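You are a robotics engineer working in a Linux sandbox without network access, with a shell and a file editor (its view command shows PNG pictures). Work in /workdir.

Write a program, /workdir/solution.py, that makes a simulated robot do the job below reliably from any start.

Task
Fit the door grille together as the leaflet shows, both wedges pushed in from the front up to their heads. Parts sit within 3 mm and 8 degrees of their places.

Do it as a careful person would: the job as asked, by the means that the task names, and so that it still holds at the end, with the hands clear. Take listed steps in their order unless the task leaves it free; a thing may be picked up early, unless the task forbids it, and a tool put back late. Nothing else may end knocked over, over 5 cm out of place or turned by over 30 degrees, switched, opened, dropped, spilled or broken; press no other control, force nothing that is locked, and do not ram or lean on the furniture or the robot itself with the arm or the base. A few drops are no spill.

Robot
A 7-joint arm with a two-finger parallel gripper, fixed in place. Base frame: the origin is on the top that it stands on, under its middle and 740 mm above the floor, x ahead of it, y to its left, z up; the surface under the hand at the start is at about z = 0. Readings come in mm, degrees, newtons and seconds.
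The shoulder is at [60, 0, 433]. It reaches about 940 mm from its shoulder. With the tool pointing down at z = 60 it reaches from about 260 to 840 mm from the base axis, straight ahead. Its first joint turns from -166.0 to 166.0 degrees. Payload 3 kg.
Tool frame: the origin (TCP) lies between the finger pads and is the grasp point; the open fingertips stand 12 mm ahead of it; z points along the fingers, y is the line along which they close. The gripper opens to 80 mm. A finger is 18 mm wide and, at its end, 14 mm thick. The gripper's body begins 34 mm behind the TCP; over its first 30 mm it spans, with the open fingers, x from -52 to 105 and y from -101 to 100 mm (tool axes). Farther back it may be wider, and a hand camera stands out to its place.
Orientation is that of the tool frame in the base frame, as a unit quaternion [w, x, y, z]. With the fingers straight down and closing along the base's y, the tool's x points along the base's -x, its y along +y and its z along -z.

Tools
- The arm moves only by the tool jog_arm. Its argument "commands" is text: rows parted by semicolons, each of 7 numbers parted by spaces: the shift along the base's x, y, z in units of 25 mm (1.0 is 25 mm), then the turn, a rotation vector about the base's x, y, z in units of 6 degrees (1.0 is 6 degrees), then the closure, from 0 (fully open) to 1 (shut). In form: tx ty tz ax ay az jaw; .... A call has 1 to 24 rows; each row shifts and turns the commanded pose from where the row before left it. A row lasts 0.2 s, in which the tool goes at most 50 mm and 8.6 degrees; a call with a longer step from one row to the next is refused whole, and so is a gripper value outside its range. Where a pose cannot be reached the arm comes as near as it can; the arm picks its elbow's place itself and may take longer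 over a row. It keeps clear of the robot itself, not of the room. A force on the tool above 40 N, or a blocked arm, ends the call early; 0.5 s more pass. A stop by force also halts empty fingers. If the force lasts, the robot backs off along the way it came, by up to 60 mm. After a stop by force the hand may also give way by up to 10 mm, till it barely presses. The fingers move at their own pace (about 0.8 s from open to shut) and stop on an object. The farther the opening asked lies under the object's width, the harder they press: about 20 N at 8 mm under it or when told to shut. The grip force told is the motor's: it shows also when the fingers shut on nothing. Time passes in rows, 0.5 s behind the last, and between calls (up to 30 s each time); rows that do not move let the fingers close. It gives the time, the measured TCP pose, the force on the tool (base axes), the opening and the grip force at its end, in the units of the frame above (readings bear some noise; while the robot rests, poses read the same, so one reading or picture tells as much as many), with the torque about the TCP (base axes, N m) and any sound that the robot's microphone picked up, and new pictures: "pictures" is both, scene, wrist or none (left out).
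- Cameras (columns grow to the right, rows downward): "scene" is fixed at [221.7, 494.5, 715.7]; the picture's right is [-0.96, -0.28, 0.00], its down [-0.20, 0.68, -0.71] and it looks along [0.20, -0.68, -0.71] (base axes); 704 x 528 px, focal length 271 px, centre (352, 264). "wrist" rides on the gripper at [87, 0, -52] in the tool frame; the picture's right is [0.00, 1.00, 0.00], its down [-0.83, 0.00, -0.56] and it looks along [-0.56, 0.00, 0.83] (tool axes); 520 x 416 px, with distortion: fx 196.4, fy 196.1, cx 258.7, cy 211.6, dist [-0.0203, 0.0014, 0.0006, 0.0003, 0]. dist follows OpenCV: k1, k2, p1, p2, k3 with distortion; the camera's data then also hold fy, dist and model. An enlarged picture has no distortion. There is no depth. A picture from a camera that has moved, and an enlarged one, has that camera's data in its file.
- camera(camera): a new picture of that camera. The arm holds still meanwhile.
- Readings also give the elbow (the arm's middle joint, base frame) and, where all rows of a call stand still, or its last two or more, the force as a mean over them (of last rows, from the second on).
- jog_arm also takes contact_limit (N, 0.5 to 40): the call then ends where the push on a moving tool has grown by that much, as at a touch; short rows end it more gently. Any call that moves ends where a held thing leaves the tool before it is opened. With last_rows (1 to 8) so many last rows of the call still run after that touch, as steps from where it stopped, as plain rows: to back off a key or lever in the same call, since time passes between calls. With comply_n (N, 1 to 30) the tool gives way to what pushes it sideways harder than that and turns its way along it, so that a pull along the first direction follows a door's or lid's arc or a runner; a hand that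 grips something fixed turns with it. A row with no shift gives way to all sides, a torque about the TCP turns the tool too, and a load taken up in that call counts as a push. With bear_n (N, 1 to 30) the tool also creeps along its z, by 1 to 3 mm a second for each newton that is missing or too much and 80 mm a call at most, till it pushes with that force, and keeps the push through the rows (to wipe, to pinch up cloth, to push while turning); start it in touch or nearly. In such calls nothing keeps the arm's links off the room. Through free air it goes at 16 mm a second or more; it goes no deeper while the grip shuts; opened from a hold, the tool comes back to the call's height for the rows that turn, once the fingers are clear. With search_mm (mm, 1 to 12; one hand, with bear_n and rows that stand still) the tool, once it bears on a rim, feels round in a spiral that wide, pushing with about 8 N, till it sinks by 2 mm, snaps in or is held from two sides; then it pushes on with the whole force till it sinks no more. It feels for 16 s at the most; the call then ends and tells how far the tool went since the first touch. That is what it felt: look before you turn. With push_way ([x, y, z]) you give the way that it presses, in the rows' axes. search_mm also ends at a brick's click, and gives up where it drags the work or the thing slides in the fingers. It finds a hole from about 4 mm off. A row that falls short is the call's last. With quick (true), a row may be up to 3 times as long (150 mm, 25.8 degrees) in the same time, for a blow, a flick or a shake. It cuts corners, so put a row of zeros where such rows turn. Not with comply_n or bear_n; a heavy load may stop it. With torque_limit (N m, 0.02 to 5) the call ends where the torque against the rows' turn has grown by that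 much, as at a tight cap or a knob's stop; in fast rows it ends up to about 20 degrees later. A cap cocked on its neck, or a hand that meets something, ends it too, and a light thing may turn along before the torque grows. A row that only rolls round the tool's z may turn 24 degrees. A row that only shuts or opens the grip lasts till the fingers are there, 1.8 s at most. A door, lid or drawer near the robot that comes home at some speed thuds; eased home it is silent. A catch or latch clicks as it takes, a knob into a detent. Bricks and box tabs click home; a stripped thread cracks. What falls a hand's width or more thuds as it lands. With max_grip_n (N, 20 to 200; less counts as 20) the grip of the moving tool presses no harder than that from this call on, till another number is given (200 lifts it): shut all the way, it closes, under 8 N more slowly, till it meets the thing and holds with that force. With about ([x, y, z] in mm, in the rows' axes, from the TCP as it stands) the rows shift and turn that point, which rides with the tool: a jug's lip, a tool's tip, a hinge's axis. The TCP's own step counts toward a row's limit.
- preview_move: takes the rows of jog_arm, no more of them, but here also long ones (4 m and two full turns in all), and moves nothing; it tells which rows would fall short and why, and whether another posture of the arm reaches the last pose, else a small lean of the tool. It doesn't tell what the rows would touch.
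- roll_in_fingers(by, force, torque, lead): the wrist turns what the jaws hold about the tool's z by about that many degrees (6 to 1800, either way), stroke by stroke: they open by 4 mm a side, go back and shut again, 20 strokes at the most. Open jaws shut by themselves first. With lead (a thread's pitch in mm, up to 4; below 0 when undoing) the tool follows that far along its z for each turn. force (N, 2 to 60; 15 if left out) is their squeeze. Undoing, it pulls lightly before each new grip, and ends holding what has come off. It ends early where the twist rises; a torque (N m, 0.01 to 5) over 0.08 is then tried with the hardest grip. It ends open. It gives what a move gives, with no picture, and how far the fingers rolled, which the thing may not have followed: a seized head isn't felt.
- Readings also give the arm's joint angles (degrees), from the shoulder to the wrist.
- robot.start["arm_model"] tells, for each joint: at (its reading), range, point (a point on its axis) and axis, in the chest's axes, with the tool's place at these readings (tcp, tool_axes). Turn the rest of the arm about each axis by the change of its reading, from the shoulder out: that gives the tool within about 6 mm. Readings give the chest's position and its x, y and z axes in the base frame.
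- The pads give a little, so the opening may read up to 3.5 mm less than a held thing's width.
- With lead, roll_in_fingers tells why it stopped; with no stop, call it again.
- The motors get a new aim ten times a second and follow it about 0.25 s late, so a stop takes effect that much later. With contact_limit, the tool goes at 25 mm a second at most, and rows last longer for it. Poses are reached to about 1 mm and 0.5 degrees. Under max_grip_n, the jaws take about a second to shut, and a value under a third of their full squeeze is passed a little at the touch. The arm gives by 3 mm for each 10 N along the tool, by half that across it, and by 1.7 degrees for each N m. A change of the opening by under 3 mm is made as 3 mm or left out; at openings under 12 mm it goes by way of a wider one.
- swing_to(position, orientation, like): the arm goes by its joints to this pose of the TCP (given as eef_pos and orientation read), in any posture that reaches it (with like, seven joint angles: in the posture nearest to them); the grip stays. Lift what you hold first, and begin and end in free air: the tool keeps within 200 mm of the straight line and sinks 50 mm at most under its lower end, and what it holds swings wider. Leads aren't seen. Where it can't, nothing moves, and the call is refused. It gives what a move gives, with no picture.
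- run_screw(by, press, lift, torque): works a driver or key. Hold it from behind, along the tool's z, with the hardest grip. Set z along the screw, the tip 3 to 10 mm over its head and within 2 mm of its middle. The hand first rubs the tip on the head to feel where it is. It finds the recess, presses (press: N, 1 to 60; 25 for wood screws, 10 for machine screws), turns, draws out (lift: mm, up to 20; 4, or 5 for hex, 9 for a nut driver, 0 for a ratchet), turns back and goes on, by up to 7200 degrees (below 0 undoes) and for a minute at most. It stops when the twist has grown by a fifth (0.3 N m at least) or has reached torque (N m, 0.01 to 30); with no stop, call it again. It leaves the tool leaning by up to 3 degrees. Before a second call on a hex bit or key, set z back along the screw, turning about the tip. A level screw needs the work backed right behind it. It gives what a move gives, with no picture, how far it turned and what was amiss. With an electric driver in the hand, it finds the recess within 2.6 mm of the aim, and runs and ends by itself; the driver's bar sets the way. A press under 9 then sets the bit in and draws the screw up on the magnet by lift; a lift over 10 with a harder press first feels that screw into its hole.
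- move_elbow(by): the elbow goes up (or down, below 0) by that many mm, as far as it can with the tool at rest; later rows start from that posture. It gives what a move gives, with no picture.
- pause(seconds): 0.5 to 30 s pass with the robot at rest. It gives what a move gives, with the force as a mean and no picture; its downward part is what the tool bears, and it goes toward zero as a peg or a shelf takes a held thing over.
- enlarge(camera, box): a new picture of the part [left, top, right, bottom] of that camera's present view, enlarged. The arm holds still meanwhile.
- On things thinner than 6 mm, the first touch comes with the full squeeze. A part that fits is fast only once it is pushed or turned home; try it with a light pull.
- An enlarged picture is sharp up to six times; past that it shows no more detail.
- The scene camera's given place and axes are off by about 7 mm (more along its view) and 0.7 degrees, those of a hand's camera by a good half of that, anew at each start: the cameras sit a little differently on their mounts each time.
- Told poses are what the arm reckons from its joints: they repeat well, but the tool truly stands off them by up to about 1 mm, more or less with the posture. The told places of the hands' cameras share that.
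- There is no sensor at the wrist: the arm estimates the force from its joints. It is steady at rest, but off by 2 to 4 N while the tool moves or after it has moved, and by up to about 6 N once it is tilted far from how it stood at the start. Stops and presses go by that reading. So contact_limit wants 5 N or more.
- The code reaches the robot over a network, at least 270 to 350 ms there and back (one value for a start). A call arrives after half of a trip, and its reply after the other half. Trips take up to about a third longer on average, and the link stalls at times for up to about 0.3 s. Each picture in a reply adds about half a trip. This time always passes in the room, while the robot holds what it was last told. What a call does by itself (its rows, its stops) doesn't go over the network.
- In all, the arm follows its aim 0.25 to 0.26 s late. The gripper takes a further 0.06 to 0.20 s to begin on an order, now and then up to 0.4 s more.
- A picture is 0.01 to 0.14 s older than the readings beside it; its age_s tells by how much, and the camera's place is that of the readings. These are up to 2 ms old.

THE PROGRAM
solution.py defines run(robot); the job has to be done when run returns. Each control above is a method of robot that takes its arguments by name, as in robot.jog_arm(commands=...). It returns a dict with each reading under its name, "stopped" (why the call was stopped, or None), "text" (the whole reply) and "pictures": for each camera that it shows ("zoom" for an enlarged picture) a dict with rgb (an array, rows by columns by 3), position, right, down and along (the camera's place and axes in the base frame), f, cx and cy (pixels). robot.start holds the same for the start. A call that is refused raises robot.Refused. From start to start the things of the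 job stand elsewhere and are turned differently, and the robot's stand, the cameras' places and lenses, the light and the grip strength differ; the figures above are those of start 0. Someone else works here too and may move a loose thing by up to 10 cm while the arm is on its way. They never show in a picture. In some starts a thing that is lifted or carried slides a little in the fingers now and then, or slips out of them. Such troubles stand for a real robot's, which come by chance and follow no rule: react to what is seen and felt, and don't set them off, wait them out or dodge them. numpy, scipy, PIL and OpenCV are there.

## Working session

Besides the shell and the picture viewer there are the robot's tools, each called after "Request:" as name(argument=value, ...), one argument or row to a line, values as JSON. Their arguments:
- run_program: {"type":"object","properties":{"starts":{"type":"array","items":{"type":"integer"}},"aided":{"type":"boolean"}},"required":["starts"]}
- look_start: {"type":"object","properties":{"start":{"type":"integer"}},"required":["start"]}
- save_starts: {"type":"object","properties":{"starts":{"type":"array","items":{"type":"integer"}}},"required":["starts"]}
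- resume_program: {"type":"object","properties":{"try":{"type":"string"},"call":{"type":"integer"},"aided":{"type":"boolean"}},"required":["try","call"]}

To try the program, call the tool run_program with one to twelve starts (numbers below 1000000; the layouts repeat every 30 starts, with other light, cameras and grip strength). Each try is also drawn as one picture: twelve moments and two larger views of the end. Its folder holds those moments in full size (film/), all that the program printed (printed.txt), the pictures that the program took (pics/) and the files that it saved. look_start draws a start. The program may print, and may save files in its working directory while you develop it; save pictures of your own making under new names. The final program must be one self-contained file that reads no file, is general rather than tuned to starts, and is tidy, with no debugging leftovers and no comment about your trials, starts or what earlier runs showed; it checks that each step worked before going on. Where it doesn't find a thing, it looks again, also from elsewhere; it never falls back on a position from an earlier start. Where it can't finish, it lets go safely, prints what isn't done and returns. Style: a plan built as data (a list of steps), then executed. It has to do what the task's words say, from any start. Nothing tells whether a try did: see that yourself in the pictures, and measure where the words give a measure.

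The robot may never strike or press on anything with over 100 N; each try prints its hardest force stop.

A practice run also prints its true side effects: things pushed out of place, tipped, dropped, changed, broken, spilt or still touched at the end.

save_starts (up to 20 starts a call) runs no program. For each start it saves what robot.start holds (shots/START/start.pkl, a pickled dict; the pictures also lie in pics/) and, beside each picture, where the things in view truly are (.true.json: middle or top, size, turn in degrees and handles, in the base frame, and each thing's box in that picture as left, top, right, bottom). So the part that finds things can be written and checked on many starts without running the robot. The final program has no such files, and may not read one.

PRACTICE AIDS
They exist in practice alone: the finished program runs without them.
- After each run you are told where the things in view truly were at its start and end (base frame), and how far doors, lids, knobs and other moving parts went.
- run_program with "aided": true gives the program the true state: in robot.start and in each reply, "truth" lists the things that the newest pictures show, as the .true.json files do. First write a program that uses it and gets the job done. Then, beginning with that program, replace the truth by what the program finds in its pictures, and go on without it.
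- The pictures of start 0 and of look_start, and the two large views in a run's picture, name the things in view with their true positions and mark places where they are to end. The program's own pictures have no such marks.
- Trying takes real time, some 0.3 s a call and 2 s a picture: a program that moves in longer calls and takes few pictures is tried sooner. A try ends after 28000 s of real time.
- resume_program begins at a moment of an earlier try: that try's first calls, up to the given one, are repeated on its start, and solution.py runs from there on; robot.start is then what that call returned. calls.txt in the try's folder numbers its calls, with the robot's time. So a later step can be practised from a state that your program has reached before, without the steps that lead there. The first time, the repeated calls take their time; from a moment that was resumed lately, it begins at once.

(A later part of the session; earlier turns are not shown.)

```bash
cd /workdir && ls && wc -l src/*.py && cat mk.sh build.sh && cat exp5.py
```

```text
__pycache__
a.pkl
a.txt
b.pkl
b.txt
build.sh
cal0.pkl
cal1.pkl
cal1.py
cal2.py
col.pkl
col.py
colrows.pkl
colstat.py
d1.py
d10.py
d11.py
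d12.py
d13.py
d14.py
d15.py
d16.py
d17.py
d18.py
d19.py
d2.py
d20.py
d21.py
d22.py
d23.py
d24.py
d25.py
d26.py
d27.py
d28.py
d29.py
d3.py
d30.py
d31.py
d32.py
d33.py
d34.py
d35.py
d36.py
d37.py
d38.py
d39.py
d4.py
d40.py
d41.py
d42.py
d43.py
d44.py
d5.py
d6.py
d7.py
d8.py
d9.py
dev.py
dims.py
e1.py
e2.py
e3.py
e4.py
e5.py
ed.py
exp1.py
exp2.py
exp3.py
exp4.py
exp5.py
exp6.py
gt.pkl
lg.sh
lib0.py
mk.sh
mont.py
nr1.pkl
ortho.py
ov.py
p1.py
p2.py
pics
resume_.py
runs
shots
solution.py
src
src_bak6
src_bak7
start0
sv.py
tile.py
tr.py
   172 src/a_geom.py
    97 src/b_shapes.py
   236 src/c_vision.py
   147 src/d_kin.py
   124 src/e_arm.py
   178 src/f_find.py
   188 src/g_kinds.py
   369 src/h_bench.py
   176 src/i_choose.py
   325 src/j_job.py
  2012 total
#!/bin/bash
# mk.sh [state.pkl] : dev build, optionally resuming from a saved state
cd /workdir
python - "$@" <<'PY'
import sys,pickle
if len(sys.argv)>1:
    d=open(sys.argv[1],'rb').read(); W=pickle.loads(d); print('resume at call',W['n'])
    import zlib,base64; s=f"import zlib,base64\nRESUME=zlib.decompress(base64.b64decode({base64.b64encode(zlib.compress(d))!r}))\n"
else: s='RESUME=None\n'
open('resume_.py','w').write(s)
PY
./build.sh exp5.py resume_.py
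#!/bin/bash
cd /workdir; cat src/*.py "$@" > solution.py; python -m py_compile solution.py && wc -l solution.py


# ---- dev wrapper ----
import pickle,time,os,traceback,resource
np.set_printoptions(precision=1,suppress=True,linewidth=200)
LOG=[]; SHOTS=[]; TRUTH=[]; print0=print
def print(*a): note('!!',*a)
def flat(t):
    if isinstance(t,dict): return [t] if 'name' in t else [x for v in t.values() for x in flat(v)]
    return [x for v in t for x in flat(v)] if isinstance(t,(list,tuple)) else []
class Counting:
    def __init__(s,r,n=0): s.r=r; s.start=r.start; s.Refused=r.Refused; s.n=n; s.t=0; s.last=None
    def __getattr__(s,k):
        def call(**kw):
            s.n+=1
            try: rep=getattr(s.r,k)(**kw)
            except s.Refused as e: note('REFUSED',k,str(e)[:150]); raise
            s.t=rep.get('time_s',s.t); s.last=rep
            if rep.get('truth'): TRUTH[:]=flat(rep['truth'])
            if rep.get('stopped'): note('  stop:',str(rep['stopped'])[11:60],np.array(rep['ft_force']))
            if k=='preview_move' and 'fall short' in rep['text']: note('  preview:',rep['text'][:160])
            return rep
        return call
def note(*a): LOG.append(f'{R.n} {R.t:.0f}s '+' '.join('['+' '.join(('%.1f'%v).replace('-0.0','0').replace('0.0','0') if abs(v)<10 else '%.0f'%v for v in x)+']' if isinstance(x,np.ndarray) else str(x) for x in a)); open('log.txt','a').write(LOG[-1]+'\n')
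def draw(view,things,tag):
    im=np.clip(255*(view.rgb[:,:,::-1]/255.*1.2)**0.8,0,255).astype('u1').copy()
    for t,col in zip(things,((0,255,0),(255,0,255),(0,255,255))):
        P,D,r=view.contour(t,[o for o in things if o is not t],4)
        for p in view.project(apply(t.pose,P))[0]: im[int(round(p[1])),int(round(p[0]))]=col
    cv2.putText(im,tag,(5,18),0,0.55,(0,255,255),1); cv2.imwrite(f'o{R.n:03d}_{len(SHOTS):03d}.jpg',im); SHOTS.append(1)
SHAPES={k.name:k.shape for k in (*KINDS.values(),GRILLE_FRAME,LEAFLET_STAND,*HOLDERS)}; SHAPES['stand']=STAND
def save(J,name):
    b,a=J.bench,J.arm
    pickle.dump(dict(start=J.start0,n=R.n,things=[(t.name,t.pose,t.slack,t.pivot) for t in b.things],loose=[b.things.index(t) for t in b.loose],
        fitted={PLAN.index(s):b.things.index(t) for s,t in J.fitted.items()},base=b.base,planes=b.planes,bare=b.bare,votes=b.votes,mount=a.mount.pose,colour=a.mount.table_colour,
        cam=a.camera_readings,aim=a.aim,pose=a.pose,joints=a.joints,opening=a.opening,width=a.width,barred=J.barred,truth=list(TRUTH)),open(name,'wb'))
def restore(J,W):
    b,a=J.bench,J.arm; b.things=[Thing(n,SHAPES[n],p,s,v) for n,p,s,v in W['things']]; b.loose=[b.things[i] for i in W['loose']]
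    J.fitted={PLAN[k]:b.things[i] for k,i in W['fitted'].items()}; b.base,b.planes,b.bare=W['base'],W['planes'],W['bare']; b.votes=W['votes']
    a.mount.pose,a.mount.table_colour,a.camera_readings,a.aim,a.pose,a.joints,a.opening,a.width,J.barred=(W[k] for k in 'mount colour cam aim pose joints opening width barred'.split())
def instrument(J):
    b,a=J.bench,J.arm; V=[]; globals()['Bench']=lambda arm:(b.__init__(arm),b)[1]
    def wrap(o,name,f):
        g=getattr(o,name); setattr(o,name,lambda *x,**k:f(g,*x,**k))
    def view(g,*x):
        v=g(*x); V.append(v); del V[:-2]; VIEWS.append((R.n,a.pose,a.width,a.joints)); return v
    def confirm(g,part,views):
        p=part.pose; r=g(part,views); note(' confirm',part.name,r,'%.2f'%(verdict(part,views,b.without(part)) or 0),twist(inv(p)@part.pose),*tru(part))
        for v in views: draw(v,[part],'confirm')
        return r
    def take(g,m):
        note('TAKE',m.part.name,m.part.middle.round(),'cost %.1f tilt %.0f'%(m.cost,angle((m.part.pose@m.grip.pose)[:3,2],-Z)),'makeshift'*bool(m.grip.landing),*(('to',m.goal[:2,3]) if m.laid else ())); g(m); note(' width',a.width)
    def tru(p):
        c=[t for t in TRUTH if t['name']==p.name]
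        if not c: return ()
        t=min(c,key=lambda t:np.linalg.norm(t['centre']-p.middle)); return ('TRUE',t['centre']-p.middle,'tilt %d/%d'%(t['tilt'],angle(p.pose[:3,2],Z)))
    def settle_(t,*x,**k):
        r=settle0(t,*x,**k); LAST[:]=[t,r]; return r
    settle0=settle; LAST=[None,0]; globals()['settle']=settle_
    def sight(g,base=None):
        V.clear(); n=0; h=b.held; before=h.pose; LAST[0]=None
        try: return g(base)
        finally:
            part=replace(h,pose=a.pose@h.pose); G=b.named(base.name)[0].pose if base else None
            free=twist(inv(a.pose@before@h.pivot)@LAST[0].pose@h.pivot)[[0,2,4]] if LAST[0] else '-'
            note(' sight %.2f'%(verdict(part,V[n:],b.things) or 0),'free %.2f'%LAST[1],free,'hand',twist(inv(h.pivot)@J.move.grip.settled@h.pose@h.pivot)[[0,1,2,4]],*(('base',twist(inv(G)@base.pose)[[0,1,5]]) if base else ()),*tru(part))
            for v in V[n:]: draw(v,[part]+([base] if base else []),'sight')
    def press(g,step,base,in_base):
        try: g(step,base,in_base)
        finally:
            if b.held: note(' pressed',twist(inv(base.pose@in_base)@J.carried.pose),'F',a.force)
    def look_over(g,step,views):
        r=g(step,views); p=J.fitted[step]; note(' look_over',step.what[:14],r and twist(inv(p.pose)@r.pose)[:3],'%.2f'%(verdict(p,views,b.without(p)) or 0),*tru(p))
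        for v in views: draw(v,[p],'over')
        return r
    wrap(J,'press_home',press); wrap(J,'look_over',look_over)
    def complete(g,step):
        if not b.held: save(J,f'state{R.n:03d}.pkl')
        note('STEP',step.what); return g(step)
    def find(g,wanted,*x,**k):
        r=g(wanted,*x,**k)
        if wanted and J.move: note(' find',[w.name[:6] for w in wanted],[(t.name[:6],t.middle.round()) for t in r])
        return r
    wrap(a,'view',view); wrap(b,'confirm',confirm); wrap(J,'take',take); wrap(J,'sight',sight); wrap(J,'advance',complete); wrap(b,'find',find)
def run(robot):
    global R,VIEWS; VIEWS=[]
    W=pickle.loads(RESUME) if RESUME else None
    R=Counting(robot,W['n'] if W else 0)
    if W: R.start=W['start']
    J=Job(R); J.start0={k:v for k,v in R.start.items() if k!='truth'}
    if W: restore(J,W); J.explore=lambda *a:None
    instrument(J)
    try: J.run()
    except Exception as e: note('EXC',repr(e)); print0(LOG[-1]); open('log.txt','a').write(traceback.format_exc())
    save(J,'state_end.pkl'); pickle.dump(VIEWS,open('views.pkl','wb'))
    print0(sum('!!' in l for l in LOG),'setbacks',len(J.fitted),'fitted; t',R.t,'cpu',round(time.process_time()),'MB',resource.getrusage(0).ru_maxrss//1024)
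```

```bash
cd /workdir && cat src/j_job.py
```

```text
# ---------------------------------------------------------------------------
# The job
# ---------------------------------------------------------------------------

TRIES = 8                                   # setbacks that a step may have
MOVES = 20                                  # moves that a step may take
NUDGES = ((0, 0), (0, 0), *both_ways(*np.array([(1.5, 0), (0, 1.5), (3, 0), (4.5, 0)])))   # along and across the view
ARRIVED, SEATED = 5.0, 2.5                  # millimetres from its seat at which a part is let go, and is passed
AS_TAKEN = (0.2, 0.1, 0.02, 0.1, 0.15, 0.1)     # slack of a part in the fingers: along the pads, across them and up
SLIDING = (0.7, 0.1, 0.7, 0.1, 1, 0.1)
HOPS_IN_HAND = [shift(*way) for way in both_ways(3 * X, 3 * Z, 8 * Z)] + [turn(Y, a) for a in both_ways(8)]
SIDES = ((90, 55), (60, 45), (120, 45), (270, 35))  # bearings and slants from which the grille is looked over


def details(thing):
    """Groups of points that are worth a picture each: the whole of a short part, the ends of a long one."""
    size = np.ptp(thing.shape.bounds, axis=0)
    cube = np.array(list(product((-1, 1), repeat=3)))
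    if size.max() < 100:
        return [apply(thing.pose, thing.shape.middle + cube * (size / 2 + 14))]
    end = (size == size.max()) * (size / 2 - 12)
    return [apply(thing.pose, thing.shape.middle + sign * end + cube * 30) for sign in (1, -1)]


class Job:
    def __init__(self, robot):
        self.arm = Arm(robot)
        self.bench = Bench(self.arm)
        self.fitted = {}                    # the part that each step has put in its seat
        self.barred = []                    # tool poses that have turned out to be of no use
        self.move = None                    # the move under way
        self.setbacks = Counter()           # how often each step has gone wrong

    def to_do(self):
        return [step for step in PLAN if step not in self.fitted]

    def choose(self):
        """The next move. If there is none, the parts in question are measured anew."""
        steps = self.to_do()
        for odd in (False, True):
            if move := Planner(self.bench, steps, self.barred, odd).next_move():
                return move
        self.barred.clear()
        for part in [part for part in self.bench.loose if part.name == steps[0].kind.name]:
            self.bench.examine(part, 90 + 70 * self.setbacks[steps[0]])
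        raise Setback("there is no way to take it")

    # -- taking and leaving --

    @property
    def kind(self):
        return KINDS[self.move.part.name]

    @property
    def carried(self):
        """The part in the fingers, in the base frame."""
        return replace(self.bench.held, pose=self.arm.pose @ self.bench.held.pose)

    def pictures(self, thing):
        return [self.arm.view(points) for points in details(thing)]

    def approach(self, tool, start):
        """Goes to where the way to a tool pose starts; that pose is barred if the arm doesn't get there."""
        if not self.bench.travel(start):
            self.barred.append(tool)
            raise Setback("there is no free way")

    def grasp(self, part):
        """Comes in along the fingers and closes them on a part. They may touch down a little early."""
        arm, grip, short = self.arm, self.move.grip, 0.0
        tool = part.pose @ grip.pose
        if not arm.line(self.kind.backed(tool @ arm.lag), tool @ arm.lag, pace=5, contact_limit=10):
            short = max(1 - (inv(tool) @ arm.pose)[2, 3], 1)
            if short > 3.5:
                self.barred.append(tool)
                arm.line(self.kind.backed(tool), pace=10)
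                raise Setback("the fingers met something")
            arm.line(tool @ shift(z=-short))
        arm.jaws(0)
        if not (EMPTY if grip.landing else grip.width - 4) < arm.width < grip.width + grip.gape + 2.5:
            self.barred.append(tool)
            self.let_go(grip.opening)
            raise Setback("the fingers did not close on it")
        self.bench.forget(part)
        self.bench.held = Thing(part.name, part.shape, shift(z=short) @ inv(grip.settled), AS_TAKEN,
                                grip.settled @ inv(tool) @ shift(*tool[:3, 3]) @ turn(Z, yaw_of(tool @ turn(Z, 90)) - 90))

    def take(self, move):
        arm, bench, part, self.move = self.arm, self.bench, move.part, move
        arm.jaws(min(arm.opening, move.grip.opening))
        tool = part.pose @ move.grip.pose
        self.approach(tool, self.kind.backed(tool))
        arm.jaws(move.grip.opening)
        expected = part.pose
        if not bench.confirm(part, self.pictures(part)) or (apart(part.pose, expected) > (5, 10)).any():
            raise Setback("it is no longer where it was")
        tool = part.pose @ move.grip.pose
        way_out = [shift(z=self.kind.rise) @ tool]
        if move.laid is None and half_in(part, move.goal):
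            way_out = [move.goal @ shift(*self.kind.entries[-1]) @ move.grip.pose]
        if not arm.reaches(self.kind.backed(tool), tool, *way_out):
            self.barred.append(tool)
            raise Setback("the arm does not reach it that way")
        self.grasp(part)
        if not arm.line(*way_out, pace=5, contact_limit=20):
            raise Setback("it did not come up")

    def let_go(self, opening, sweep=None):
        """Opens the fingers and draws them back. With a sweep, their tips first push the part over."""
        arm, self.bench.held = self.arm, None
        arm.jaws(opening)
        if sweep is not None:
            arm.line(shift(z=12) @ arm.aim, shift(*sweep + 12 * Z) @ arm.aim, pace=4, contact_limit=10)
        arm.line(self.kind.backed(arm.aim), pace=10)

    def sight(self, base=None):
        """Measures how the part sits in the fingers and, in the same pictures, the thing that takes it."""
        if self.arm.width < EMPTY:
            raise Slip()
        views, bases = self.pictures(self.carried), [base] if base else []
        part, slid = self.carried, replace(self.carried, slack=SLIDING)
        others = [thing for thing in self.bench.things if base is None or thing.name != base.name]
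        if verdict(part, views, [*others, *bases]) is None:
            fit(bases, views, [*others, part], reaches=(2, 1.5, 1, 0.7, 0.5, 0.5))
            return
        fit([part, *bases], views, others)
        score = verdict(part, views, [*others, *bases]) or 0.0
        slid_score = settle(slid, views, [*others, *bases], 3, HOPS_IN_HAND)
        if max(score, slid_score) < LIKELY:
            raise Setback("it does not sit in the fingers as it should")
        if slid_score > 1.15 * score + 0.03:
            part = slid
        self.bench.held.pose = inv(self.arm.pose) @ part.pose

    def set_down(self, goal, part, blind):
        """Brings the part in the fingers to a pose on the bench, from which it settles as the part given."""
        arm, bench, above = self.arm, self.bench, shift(z=self.kind.rise)
        self.approach(goal @ self.move.grip.settled, above @ goal @ inv(bench.held.pose))
        if not blind:
            self.sight()
        tool = goal @ inv(bench.held.pose) @ arm.lag
        arm.line(above @ tool, shift(z=-2) @ tool, pace=2, contact_limit=8)
        fall = (part.middle - apply(goal, part.shape.middle)) * (1, 1, 0)
        self.let_go(self.move.grip.parting, 20 * unit(fall) if np.linalg.norm(fall) > 12 else None)
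        bench.add_loose(part)
        if not bench.confirm(part, self.pictures(part)):
            raise Setback("it did not stay where it was set down")

    def lay_down(self):
        """Lowers whatever is in the fingers onto free table, fingers down, and lets go."""
        arm, bench = self.arm, self.bench
        hang = np.linalg.norm(bench.held.corners, axis=1).max()
        for _, place in bench.spots(self.carried, self.kind.fallen[0])[:60]:
            if bench.travel(place @ shift(z=hang + 20) @ DOWN):
                arm.line(place @ shift(z=20) @ DOWN, pace=5, contact_limit=8)
                self.let_go(arm.width + 14)
                return
        raise Setback("there is no place to lay it down")

    def unload(self):
        """Frees the hand: puts the part back where it was taken, or else down on the table."""
        self.arm.wait()
        if self.arm.width < EMPTY:
            self.bench.held = None
        if self.bench.held and not self.move.grip.landing and not half_in(self.move.part, self.move.goal):
            with suppress(Setback):
                self.set_down(self.move.part.pose, self.move.part, False)
            self.arm.wait()
        if self.bench.held and self.arm.width >= EMPTY:
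            self.lay_down()
        self.bench.held = None

    # -- fitting --

    def press_home(self, kind, base, in_base):
        """Takes the part in the fingers down its way in, with new aims until it has reached its seat."""
        arm, lag, out = self.arm, np.eye(4), unit(kind.entries[-1])

        def tool_at(offset):
            return base.pose @ in_base @ shift(*offset) @ inv(self.bench.held.pose) @ lag

        def check_at(offset):
            nonlocal lag
            if not arm.line(tool_at(offset), pace=5, contact_limit=10):
                raise Setback("it met something on its way in")
            self.sight(base)
            lag = arm.lag

        for offset in kind.entries[:-1]:
            check_at(offset)
            arm.line(tool_at(offset))
        end = Z * kind.drop if kind.drop else -4 * out
        for along, across in NUDGES:
            check_at(kind.entries[-1])
            sideways = unit(np.cross(out, (self.bench.held.pose[:3, :3].T @ arm.camera[:3, 2])))
            aside = along * np.cross(sideways, out) + across * sideways
            arm.line(tool_at(kind.entries[-1] + aside), tool_at(end + aside), pace=2, contact_limit=kind.push)
            if arm.width < EMPTY:
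                raise Slip()
            if abs(twist(inv(base.pose @ in_base @ shift(z=kind.drop)) @ self.carried.pose)[:3] @ out) < ARRIVED:
                return
        arm.line(tool_at(kind.entries[-1]), pace=5, contact_limit=20)
        raise Setback("it did not go into its seat")

    def insert(self, step):
        """Brings the part in the fingers to its seat. One that slips out on its way in may still have got there."""
        bench, goal = self.bench, self.move.goal
        base = replace(bench.named(step.onto.name)[0], slack=(1.5, 1.5, 0.03, 0.02, 0.02, 0.3), pivot=np.eye(4))
        in_base = inv(base.pose) @ goal
        self.approach(goal @ shift(z=step.kind.drop) @ self.move.grip.pose,
                      goal @ shift(*step.kind.entries[0]) @ inv(bench.held.pose))
        with suppress(Slip):
            self.press_home(step.kind, base, in_base)
        self.let_go(self.move.grip.parting)
        self.fitted[step] = Thing(step.kind.name, step.kind.shape, goal)
        bench.things.append(self.fitted[step])
        correction = base.pose @ in_base @ inv(goal)
        for thing in (*bench.named(GRILLE_FRAME.name), *self.fitted.values()):
            thing.pose = correction @ thing.pose

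    # -- checking --

    def look_over(self, step, views):
        """A fitted part as these pictures show it, in its seat or part way out; None if they don't show it."""
        part, out = self.fitted[step], unit(step.kind.entries[-1])
        slack = (*(0.2 + 2 * np.abs(out)), 0.05, 0.05, 0.05)
        trials = [replace(part, pose=part.pose @ shift(*k * out), slack=slack) for k in (0, 5, 10, 16, 24)]
        scores = [settle(trial, views, self.bench.without(part), 2) for trial in trials]
        best = np.argmax(np.multiply(scores, (1.3, 1, 1, 1, 1)))
        return trials[best] if scores[best] > SURE else None

    def inspect(self, step, views):
        """Makes sure that a part is in its seat, looking from other sides where there is doubt.

        One that is not counts as loose again."""
        part, sightings = self.fitted[step], []
        for side in (None, *SIDES):
            seen = self.look_over(step, [self.bench.close_up(part, *side)] if side else views)
            if seen and twist(inv(part.pose) @ seen.pose)[:3] @ unit(step.kind.entries[-1]) < SEATED:
                return
            sightings += [seen] if seen and side else []
            if len(sightings) > 1:
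                break
        self.bench.forget(self.fitted.pop(step))
        if sightings:
            self.bench.add_loose(sightings[-1])
        raise Setback(f"the {step.what} is not in its seat")

    def review(self, kinds):
        """Looks over all fitted parts of some kinds."""
        steps = [step for step in self.fitted if step.kind in kinds]
        corners = np.concatenate([self.fitted[step].corners for step in steps])
        views = [self.bench.look_at(corners, *side, 260) for side in SIDES[1:3]]
        for step in steps:
            self.inspect(step, views)

    # -- the steps --

    def explore(self):
        """Gets to know the bench, from other sides if it fails."""
        for aside in (0, 35, -35):
            self.bench = Bench(self.arm)
            try:
                self.bench.explore([step.kind for step in PLAN], aside)
                return
            except Setback as setback:
                print(f"looking round: {setback}")
        raise Setback("the bench could not be made out")

    def advance(self, step):
        """Makes one move towards a step's end, and checks it."""
        near, wanted = self.arm.pose[:3, 3] if self.move else self.bench.base[:3, 3], self.to_do()
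        if self.bench.held:
            self.unload()
        self.bench.restock([later.kind for later in wanted], near)
        if self.bench.missing([step.kind]):
            self.setbacks[step] += TRIES // 2
            raise Setback("it is not to be found")
        move = self.choose()
        self.take(move)
        if move.laid:
            self.set_down(move.goal, move.laid, bool(move.grip.landing))
        else:
            self.insert(step)
            self.inspect(step, self.pictures(self.fitted[step]))
            if step.review:
                self.review(step.review)

    def carry_out(self):
        """Works through the plan in its order; a part found out of its seat comes up again."""
        moves, setbacks = Counter(), self.setbacks
        while steps := self.to_do():
            step = steps[0]
            if moves[step] >= MOVES or setbacks[step] >= TRIES:
                raise Setback(f"the {step.what} could not be fitted")
            moves[step] += 1
            try:
                self.advance(step)
            except Setback as setback:
                print(f"{step.what}: {setback}")
                setbacks[step] += 1

    def withdraw(self):
        """Leaves the hand empty and in free air."""
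        with suppress(Setback):
            if self.bench.held:
                self.unload()
        with suppress(Setback):
            self.bench.get_clear()

    def run(self):
        try:
            self.explore()
            self.carry_out()
        except (Setback, self.arm.robot.Refused) as reason:
            print(f"Stopped: {reason}")
        self.withdraw()
        left = [step.what for step in self.to_do()]
        print(f"Not fitted: {', '.join(left)}." if left else "The grille is together.")


def run(robot):
    Job(robot).run()
```

```bash
cd /workdir && cat src/a_geom.py src/b_shapes.py src/c_vision.py
```

```text
import math
from collections import Counter
from contextlib import suppress
from copy import copy
from dataclasses import dataclass, field, replace
from functools import cache, cached_property
from itertools import islice, pairwise, product, zip_longest

import cv2
import numpy as np
from scipy import ndimage
from scipy.spatial import ConvexHull, cKDTree
from scipy.spatial.transform import Rotation

# ---------------------------------------------------------------------------
# Rigid poses: 4 x 4 matrices, millimetres and degrees
# ---------------------------------------------------------------------------

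X, Y, Z = np.eye(3)


def shift(x=0.0, y=0.0, z=0.0):
    T = np.eye(4)
    T[:3, 3] = x, y, z
    return T


def turn(axis, degrees=1.0):
    T = np.eye(4)
    T[:3, :3] = Rotation.from_rotvec(np.asarray(axis, float) * degrees, degrees=True).as_matrix()
    return T


def inv(T):
    out = np.eye(4)
    out[:3, :3] = T[:3, :3].T
    out[:3, 3] = -T[:3, :3].T @ T[:3, 3]
    return out


def apply(T, points):
    return np.asarray(points, float) @ T[:3, :3].T + T[:3, 3]


def both_ways(*values):
    return [sign * value for value in values for sign in (1, -1)]


def unit(v):
    return v / np.maximum(np.linalg.norm(v, axis=-1, keepdims=True), 1e-9)


def twist(T):
    """A pose as six numbers: its shift and its rotation vector."""
    return np.r_[T[:3, 3], Rotation.from_matrix(T[:3, :3]).as_rotvec(degrees=True)]


def untwist(six):
    return shift(*six[:3]) @ turn(six[3:])


def yaw_of(T):
    return math.degrees(math.atan2(T[1, 0], T[0, 0]))


def way_between(a, b):
    """The shift and the rotation vector, in the base's axes, that take pose a to pose b."""
    return np.r_[(b - a)[:3, 3], Rotation.from_matrix(b[:3, :3] @ a[:3, :3].T).as_rotvec(degrees=True)]


def apart(a, b):
    """How many millimetres and degrees lie between two poses."""
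    return np.linalg.norm(way_between(a, b).reshape(2, 3), axis=1)


def angle(a, b):
    return math.degrees(math.acos(np.clip(unit(a) @ unit(b), -1, 1)))


# ---------------------------------------------------------------------------
# Shapes: edges to match with pictures, convex pieces that hide and block
# ---------------------------------------------------------------------------

def rect(sx, sy, z, x=0.0, y=0.0):
    return [(x + i * sx / 2, y + j * sy / 2, z) for i, j in ((1, -1), (1, 1), (-1, 1), (-1, -1))]


def circle(d, z, x=0.0, y=0.0, n=24):
    a = np.arange(n) * 2 * np.pi / n
    return np.c_[x + d / 2 * np.cos(a), y + d / 2 * np.sin(a), np.full(n, z)]


class Shape:
    """A rigid body, put together from lofted pieces and from outlines on their faces."""

    def __init__(self):
        self.edges = np.zeros((0, 4, 3))    # start, end and the normals of the two faces
        self.pieces = []                    # corner points and planes of each convex piece
        self.skin = np.zeros((0, 2, 3))     # point and normal
        self.paint = np.zeros(0, int)       # colour class of each skin point

    def _add_edges(self, *columns):
        edges = np.stack(np.broadcast_arrays(*columns), -2).reshape(-1, 4, 3)
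        self.edges = np.concatenate([self.edges, edges])

    def loft(self, rings, paint, at=np.eye(4), edged=True):
        """Joins cross sections, each listed anticlockwise, from the bottom up."""
        rings = apply(at, np.array(rings, float))
        after = np.roll(rings, -1, 1)
        side = unit(np.cross(after[1:] - rings[:-1], rings[1:] - after[:-1]))
        caps = [sign * unit(np.cross(rings[i], after[i]).sum(0)) for i, sign in ((0, -1), (-1, 1))]
        caps = [np.broadcast_to(c, rings[:1].shape) for c in caps]
        faces = np.concatenate([caps[0], side, caps[1]])
        if edged:
            self._add_edges(rings[:-1], rings[1:], np.roll(side, 1, 1), side)
            self._add_edges(rings, after, faces[:-1], faces[1:])
        for low, high in pairwise(rings):
            if abs((high - low).mean(0) @ caps[1][0, 0]) > 0.2:
                corners = np.concatenate([low, high])
                self.pieces.append((corners, np.unique(ConvexHull(corners).equations.round(4), axis=0)))
        middles = rings.mean(1, keepdims=True) + 0 * rings
        lower = np.concatenate([middles[:1], rings])
        upper = np.concatenate([rings, middles[-1:]])
        self._add_skin(lower, upper, faces, paint)
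        return self

    def _add_skin(self, lower, upper, normals, paint):
        quads = np.stack([lower, np.roll(lower, -1, 1), upper, np.roll(upper, -1, 1)], 2).reshape(-1, 4, 3)
        area = np.linalg.norm(np.cross(quads[:, 3] - quads[:, 0], quads[:, 2] - quads[:, 1]), axis=1) / 2
        which = np.searchsorted(np.cumsum(area), np.arange(4, area.sum(), 8))
        u, v = (0.1 + 0.8 * ((np.arange(len(which)) * k) % 1)[:, None] for k in (0.7549, 0.5698))
        q = quads[which]
        points = (q[:, 0] * (1 - u) + q[:, 1] * u) * (1 - v) + (q[:, 2] * (1 - u) + q[:, 3] * u) * v
        self.skin = np.concatenate([self.skin, np.stack([points, normals.reshape(-1, 3)[which]], 1)])
        self.paint = np.r_[self.paint, np.full(len(which), paint)]

    def box(self, sx, sy, z0, z1, paint, x=0.0, y=0.0, **how):
        return self.loft([rect(sx, sy, z0, x, y), rect(sx, sy, z1, x, y)], paint, **how)

    def turned(self, profile, paint, **how):
        """A body of revolution from its (diameter, height) profile."""
        return self.loft([circle(d, z) for d, z in profile], paint, **how)

    def outline(self, points, normal, at=np.eye(4)):
        """The rim of a hole in a flat face."""
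        points, normal = apply(at, points), at[:3, :3] @ normal
        self._add_edges(points, np.roll(points, -1, 0), normal, normal * (1 + 1e-3))
        return self

    @cached_property
    def corners(self):
        return np.concatenate([corners for corners, _ in self.pieces])

    @cached_property
    def bounds(self):
        return np.array([self.corners.min(0), self.corners.max(0)])

    @cached_property
    def middle(self):
        return self.bounds.mean(0)

    @cached_property
    def spheres(self):
        """Middle and radius of a ball around each piece."""
        return np.array([(*c.mean(0), np.linalg.norm(c - c.mean(0), axis=1).max()) for c, _ in self.pieces])

    @cached_property
    def cloud(self):
        """Points spread over the surface, with the outermost corners among them."""
        spacing = 5 if np.ptp(self.bounds, axis=0).max() < 350 else 12
        points = np.concatenate([self.corners[ConvexHull(self.corners).vertices], self.corners, self.skin[:, 0]])
        return points[np.unique(np.round(points / spacing), axis=0, return_index=True)[1]]


# ---------------------------------------------------------------------------
# The kit. Each shape stands on its origin; the grille's front is the frame's -y
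# ---------------------------------------------------------------------------

TABLE, WOOD, DARK, GREY, COPPER, BRASS, PAPER = range(7)
POST, PITCH = 102, 50                       # from the grille's middle to a post, and from picket to picket
BAR, LEDGE, SHOULDER, POST_TOP = 34, 113.4, 161.2, 194    # heights on the frame
RAIL = 8                                    # thickness of a rail


def frame_shape():
    shape = Shape().box(305.6, 70, -0.8, 9.6, WOOD).box(235.7, 27.9, 9.6, BAR, DARK)
    for side in (-1, 1):
        x = side * POST
        shape.box(11.9, 23.8, 9.6, 25.8, COPPER, x=side * 123.9)
        shape.loft([rect(sx, sy, z, x) for sx, sy, z in (
            (17.1, 17.1, BAR), (17.1, 17.1, LEDGE), (13.5, 13.5, LEDGE), (13.5, 13.5, SHOULDER),
            (13.6, 7.9, SHOULDER), (13.6, 7.9, 187), (5, 3, POST_TOP))], DARK)
        for face in (-1, 1):
            slot = [(x + dx, face * 3.95, z) for dx, z in ((-3, 168.1), (3, 168.1), (3, 181.2), (-3, 181.2))]
            shape.outline(slot, face * Y)
    for k in (-1, 0, 1):
        shape.outline(circle(10.5, BAR, k * PITCH), Z)
    return shape


def rail_shape(width, post_hole, slots, paint):
    shape = Shape().box(236, width, 0, RAIL, paint)
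    for z, normal in ((0, -Z), (RAIL, Z)):
        for k in (-1, 1):
            shape.outline(rect(15.5, post_hole, z, k * POST), normal)
        for k in (-1, 0, 1):
            shape.outline(circle(11.5, z, k * PITCH), normal)
        for k in slots:
            shape.outline(rect(11, 7, z, k * PITCH), normal)
    return shape


def picket_shape(paint):
    peg = [(8, 0), (10, 1.5), (10, 22)]
    return Shape().turned(peg, paint).turned([(10, 101.6), (10, 166), (2.6, 174)], paint)


def ring_shape():
    upright = shift(z=25.8) @ turn(X, 90)
    shape = Shape().turned([(35.3, -4.1), (37.3, -3.1), (37.3, 3.1), (35.3, 4.1)], COPPER, at=upright)
    hollow = np.linalg.norm(shape.skin[:, 0, ::2] - (0, 25.8), axis=1) < 15
    shape.skin, shape.paint = shape.skin[~hollow], shape.paint[~hollow]
    for face in (-1, 1):
        shape.outline(circle(28.6, face * 4.1), face * Z, upright)
    return shape.box(18, 9.5, 7, 10, COPPER).loft([rect(8, 4, 0), rect(10, 6, 1.5), rect(10, 6, 7)], COPPER)


def wedge_shape():
    tongue = [rect(width, top - bottom, y, 0, -(top + bottom) / 2)
              for width, bottom, top, y in ((4.9, 0, 11.8, -5.3), (4.9, 0, 8, 20), (2, 1, 6, 25))]
    return Shape().box(12, 19.7, 0, 19, BRASS, y=-15.15).loft(tongue, BRASS, at=turn(X, -90))


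def ball_shape():
    ball = [(21.6 * math.cos(a), 31.5 + 10.8 * math.sin(a)) for a in np.radians([*range(-60, 90, 15), 87])]
    return Shape().turned([(19, 0), (19, 18), (14.5, 18), *ball], BRASS)


def pads_shape():
    """The edges of the open finger tips that show best from the wrist, in the tool frame."""
    shape = Shape()
    for side in (-1, 1):
        shape.box(10, 6, -3, 7, DARK, y=side * 45, edged=False)
        for edge in (((8.75, 43, 9.67), (8.75, 51, 9.67)), ((8.75, 49.43, 8), (8.75, 49.43, -4)),
                     ((-8.75, 42, -5.5), (-8.75, 47, -5.5))):
            shape.outline(np.multiply(edge, (1, side, 1)), X)
    return shape


FRAME = frame_shape()
PADS = pads_shape()
RACK = Shape().box(149.5, 36, 0, 30, WOOD).box(190, 22, 0, 3, DARK)
TRAY = Shape().box(120, 90, 0, 14, WOOD).box(160, 22, 0, 3, DARK)
REST = Shape().box(158, 15.5, 0, 6, WOOD).box(12, 105, 0, 12, WOOD, x=-85).box(12, 105, 0, 12, WOOD, x=85)
LEAFLET = Shape().loft([rect(420, 3, 0, y=-95), rect(420, 3, 265, y=53.5)], PAPER)
TWISTED = (picket_shape(DARK).box(11.9, 11.9, 22, 28, DARK).box(11.9, 11.9, 94, 101.6, DARK)
           .turned([(14, 28), (14, 94)], DARK, edged=False))
BEADED = picket_shape(GREY).turned([(15.9, 22), (15.9, 25.5), (11.9, 31), (11.9, 52.5), (20.9, 58.4), (20.9, 63.6),
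                                    (11.9, 70.8), (11.9, 93.3), (15.9, 97.6), (15.9, 101.6)], GREY)
SLOTTED = rail_shape(24, 15.5, (-1.5, -0.5, 0.5, 1.5), GREY)
CAP = rail_shape(28, 9.3, (), DARK)
RING = ring_shape()
WEDGE = wedge_shape()
BALL = ball_shape()
BUD = Shape().turned([(19, 0), (19, 18), (15.3, 18), (10.5, 23.6), (15.7, 25.7), (19, 27), (17.8, 33), (10.2, 40.8),
                      (4, 44)], GREY)
STAND = (Shape().box(347, 347, 72, 100, DARK, x=-21.5, y=38.5).turned([(230, 0), (230, 72)], DARK)
         .turned([(190, 100), (190, 150), (130, 240), (130, 500)], PAPER, at=shift(45)))
BODY = Shape().turned([(190, 150), (190, 620)], PAPER, at=shift(45))     # the robot keeps its swings well off itself


# ---------------------------------------------------------------------------
# Pictures and the fitting of shapes to them
# ---------------------------------------------------------------------------

PIXEL_ORIGIN = 0.5
EDGE_CONTRAST = 0.06
HUES = np.array([0, 1, 2, 2, 3, 4, 2])      # paints of one hue differ in brightness alone
COLOURS = np.array([                        # mean and spread of each paint's colour, relative to the table's
    [(-0.05, 0.00, 0.005), (0.22, 0.022, 0.030)],
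    [(-0.29, 0.115, -0.045), (0.22, 0.040, 0.060)],
    [(-0.53, -0.035, 0.135), (0.20, 0.030, 0.040)],
    [(-0.28, -0.030, 0.100), (0.28, 0.030, 0.038)],
    [(-0.38, 0.29, 0.00), (0.25, 0.080, 0.100)],
    [(-0.15, 0.14, -0.27), (0.35, 0.050, 0.105)],
    [(0.12, -0.04, 0.10), (0.17, 0.030, 0.035)]], np.float32)


@dataclass(eq=False)
class Thing:
    """A shape at a pose. slack is how far the pose may be off, along and about the axes of pivot."""
    name: str
    shape: Shape
    pose: np.ndarray
    slack: tuple = (0, 0, 0, 0, 0, 0)
    pivot: np.ndarray = field(default_factory=lambda: np.eye(4))

    @property
    def middle(self):
        return apply(self.pose, self.shape.middle)

    @property
    def corners(self):
        return apply(self.pose, self.shape.corners)

    @property
    def cloud(self):
        return apply(self.pose, self.shape.cloud)


@dataclass(eq=False)
class Mount:
    """How a camera truly sits, in the axes of its told place, and in what colour it shows the table."""
    slack: tuple
    pose: np.ndarray = field(default_factory=lambda: np.eye(4))
    table_colour: np.ndarray = None
    pivot: np.ndarray = field(default_factory=lambda: np.eye(4))


class View:
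    """A picture, freed from distortion, with its camera. hand lists what of the robot is in view."""

    def __init__(self, picture, mount, hand=()):
        rgb = np.ascontiguousarray(picture["rgb"])
        self.f = np.array([picture["f"], picture.get("fy", picture["f"])], float)
        self.c = np.array([picture["cx"], picture["cy"]], float) - PIXEL_ORIGIN
        if picture.get("dist") is not None:
            K = np.array([[self.f[0], 0, self.c[0]], [0, self.f[1], self.c[1]], [0, 0, 1]])
            rgb = cv2.undistort(rgb, K, np.array(picture["dist"], float))
        self.rgb, self.mount, self.hand = rgb, mount, list(hand)
        self.size = np.array(rgb.shape[1::-1])
        self.told = shift(*picture["position"])
        self.told[:3, :3] = Rotation.from_matrix(
            np.array([picture["right"], picture["down"], picture["along"]], float).T).as_matrix()
        self.tone = np.log(cv2.GaussianBlur(rgb.astype(np.float32), (0, 0), 0.8) + 25)

    @property
    def pose(self):
        return self.told @ self.mount.pose

    @property
    def colours(self):
        """Brightness, redness and blueness of each pixel."""
        red, green, blue = np.log(cv2.GaussianBlur(self.rgb.astype(np.float32), (0, 0), 0.8) + 10).transpose(2, 0, 1)
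        return np.dstack([(red + green + blue) / 3, red - green, blue - green])

    @cached_property
    def paints(self):
        """For each paint a picture that tells, from 0 to 1, how well each pixel suits it."""
        colours = self.colours - self.mount.table_colour
        table = (np.abs(colours) < (0.4, 0.025, 0.035)).all(2)
        if table.mean() > 0.1:
            colours[..., 0] -= np.median(colours[table, 0])
        colours = colours.clip((-0.7, -1, -0.32), (1, 0.3, 1)).astype(np.float32)
        likeness = np.array([np.exp(-0.5 * (((colours - mean) / spread) ** 2).sum(2)) for mean, spread in COLOURS])
        rivals = np.tensordot(HUES[:, None] != HUES, likeness, 1)
        return (likeness / (likeness + rivals + 0.03)).astype(np.float16)

    def index(self, points):
        """Row and column of the pixel that shows each point; those out of sight get the picture's border."""
        camera = np.c_[np.diag([*self.f, 0])[:, :2], [*self.c + 0.5, 1]] @ inv(self.pose)[:3]
        u, v, depth = np.tensordot(camera[:, :3].astype(np.float32), points.astype(np.float32), (1, -1)) + (
            camera[:, 3].astype(np.float32).reshape(3, *[1] * (points.ndim - 1)))
        depth = depth.clip(1e-3)
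        return (v / depth).clip(0, self.size[1] - 1).astype(int), (u / depth).clip(0, self.size[0] - 1).astype(int)

    def unexplained(self, things):
        """A mask of the pixels that show none of these things, without the picture's border."""
        mask = np.pad(np.ones(self.size[::-1] - 4, np.uint8), 2)
        for thing in [*things, *self.hand]:
            for corners, _ in thing.shape.pieces:
                pixels, depth = self.project(apply(thing.pose, corners))
                if depth.min() > 5:
                    cv2.fillConvexPoly(mask, cv2.convexHull(pixels.round().astype(np.int32)), 0)
        return mask.astype(np.float32)

    def project(self, points):
        local = apply(inv(self.pose), points)
        depth = np.maximum(local[..., 2:], 1e-3)
        return local[..., :2] / depth * self.f + self.c, depth[..., 0]

    def shows(self, pixels, margin=3):
        return ((pixels >= margin) & (pixels <= self.size - 1 - margin)).all(-1)

    def box_around(self, points):
        """The part of the picture to enlarge for these points, or None where they fill most of it."""
        pixels = self.project(points)[0].clip(0, self.size)
        share = max(((np.ptp(pixels, axis=0) + 16) / self.size).max(), 1 / 6)
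        if share > 0.8:
            return None
        corner = ((pixels.min(0) + pixels.max(0) - share * self.size) / 2).clip(0, (1 - share) * self.size)
        return [round(v) for v in (*corner, *(corner + share * self.size))]

    def on_plane(self, pixels, z):
        rays = np.concatenate([(pixels - self.c) / self.f, np.ones_like(pixels[..., :1])], -1) @ self.pose[:3, :3].T
        return self.pose[:3, 3] + rays * ((z - self.pose[2, 3]) / np.minimum(rays[..., 2:], -1e-3))

    def hidden(self, points, things):
        """Which points have a piece of one of these things between them and the camera."""
        out = np.zeros(len(points), bool)
        for thing in [*things, *self.hand]:
            back = inv(thing.pose)
            eye, ends = apply(back, self.pose[:3, 3]), apply(back, points)
            to_pieces, radii = thing.shape.spheres[:, :3] - eye, thing.shape.spheres[:, 3]
            grazed = (to_pieces ** 2).sum(1) - (unit(ends - eye) @ to_pieces.T) ** 2 < radii ** 2
            for k in np.flatnonzero(grazed.any(0)):
                near, planes = np.flatnonzero(grazed[:, k] & ~out), thing.shape.pieces[k][1]
                start = planes[:, :3] @ eye + planes[:, 3] + 0.3
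                slope = (ends[near] - eye) @ planes[:, :3].T
                cut = -start / np.where(np.abs(slope) < 1e-9, 1e-9, slope)
                enter = np.where(slope < 0, cut, 0).max(1, initial=0)
                out[near] = enter < np.where(slope >= 0, cut, 1).min(1, initial=1)
        return out

    def contour(self, thing, others=(), spacing=5.0):
        """Evenly spread points on the edges of a thing that should show, with their directions.

        Both are in the thing's own frame; the third result tells which lie on its outline or round a hole."""
        a, b, n1, n2 = thing.shape.edges.transpose(1, 0, 2)
        to_eye = apply(inv(thing.pose), self.pose[:3, 3]) - a
        s1, s2 = (n1 * to_eye).sum(1), (n2 * to_eye).sum(1)
        bend = (n1 * n2).sum(1)
        rim = ((s1 > 0) != (s2 > 0)) | ((s1 > 0) & (bend > 1.0005))
        live = np.flatnonzero(rim | ((s1 > 0) & (bend < 0.87)))
        sight = unit(to_eye[live])
        length = np.linalg.norm(np.cross(b[live] - a[live], sight), axis=1)
        length *= self.f[0] / np.linalg.norm(to_eye[live] - (b[live] - a[live]) / 2, axis=1)
        ends = np.cumsum(length)
        along = np.arange(spacing / 2, length.sum(), spacing)
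        k = np.minimum(np.searchsorted(ends, along), len(live) - 1)
        part, k = 1 - (ends[k] - along) / length[k], live[k]
        points = a[k] + (b[k] - a[k]) * part[:, None]
        world = apply(thing.pose, points)
        keep = np.flatnonzero(self.shows(self.project(world)[0]))
        keep = keep[~self.hidden(world[keep], [thing, *others])]
        return points[keep], unit(b[k] - a[k])[keep], rim[k][keep]

    def across(self, points, directions):
        """Pixels of points on edges, and the picture's unit vectors across those edges."""
        pixels = self.project(points)[0]
        along = unit(self.project(points + 0.1 * directions)[0] - pixels)
        return pixels, along[:, ::-1] * (1, -1)

    def nearest_edges(self, pixels, normals, reach):
        """Looks along each normal for the best edge: its offset in pixels and its strength (0 to 1)."""
        n = int(np.clip(np.ceil(np.max(reach)), 2, 40))
        steps = np.arange(-n - 2, n + 3)
        line = pixels[:, None] + normals[:, None] * steps[:, None]
        beside = (normals[:, ::-1] * (1.5, -1.5))[:, None]
        profile = sum(cv2.remap(self.tone, (line + k * beside).astype(np.float32), None, cv2.INTER_LINEAR,
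                                borderMode=cv2.BORDER_REPLICATE) for k in (-1, 0, 1)) / 3
        slope = np.linalg.norm(profile[:, 2:] - profile[:, :-2], axis=2)
        left, mid, right = slope[:, :-2], slope[:, 1:-1], slope[:, 2:]
        offset = steps[2:-2] + 0.5 * (right - left) / np.maximum(2 * mid - left - right, 1e-6)
        strength = ((mid > left) & (mid >= right)) * mid ** 2 / (mid ** 2 + EDGE_CONTRAST ** 2)
        best = np.argmax(strength * np.exp(-2 * (offset / np.reshape(reach, (-1, 1))) ** 2), 1)
        rows = np.arange(len(best))
        return offset[rows, best].clip(-n, n), strength[rows, best]


def match(view, thing, others, reach_mm, spacing=5.0):
    """Pairs a thing's edges with a picture's: points, gradients, offsets (pixels) and weights."""
    points, directions, _ = view.contour(thing, others, spacing)
    if not len(points):
        return None
    points = apply(thing.pose, points)
    pixels, normals = view.across(points, directions @ thing.pose[:3, :3].T)
    local = apply(inv(view.pose), points)
    scale = view.f[0] / local[:, 2]
    reach = np.maximum(reach_mm * scale, 1.5)
    offset, strength = view.nearest_edges(pixels, normals, reach)
    gradient = np.c_[normals, -(normals * local[:, :2]).sum(1) / local[:, 2]] * scale[:, None]
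    weight = strength * np.maximum(1 - (offset / reach) ** 2, 0) ** 2
    return points, gradient @ view.pose[:3, :3].T, offset, weight


def jacobian(pose, points, gradient):
    """How the offsets change as a frame shifts along and turns about its own axes."""
    R = pose[:3, :3]
    return np.c_[gradient @ R, np.cross(points - pose[:3, 3], gradient) @ R * math.pi / 180]


def fit(things, views, others=(), mounts=(), reaches=(3, 2, 1.5, 1, 0.7, 0.5, 0.5), spacing=5.0):
    """Moves things, and the mounts given, within their slack until their edges lie on the pictures'."""
    free = [*things, *mounts]
    column = {id(item): 6 * i for i, item in enumerate(free)}
    origins = [item.pose @ item.pivot for item in free]
    stiffness = 1 / np.maximum(np.concatenate([item.slack for item in free]), 1e-4) ** 2
    for reach in reaches:
        H = np.diag(stiffness)
        g = -stiffness * np.concatenate([twist(inv(o) @ item.pose @ item.pivot) for o, item in zip(origins, free)])
        for view in views:
            for thing in things:
                found = match(view, thing, [t for t in (*things, *others) if t is not thing], reach, spacing)
                if found is None:
                    continue
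                points, gradient, offset, weight = found
                J = np.zeros((len(points), len(g)))
                J[:, column[id(thing)]:][:, :6] = jacobian(thing.pose @ thing.pivot, points, gradient)
                if view.mount in mounts:
                    J[:, column[id(view.mount)]:][:, :6] = -jacobian(view.pose @ view.mount.pivot, points, gradient)
                H += J.T @ (J * weight[:, None])
                g += J.T @ (offset * weight)
        for item, step in zip(free, np.linalg.solve(H, g).reshape(-1, 6)):
            item.pose = item.pose @ item.pivot @ untwist(step) @ inv(item.pivot)
```

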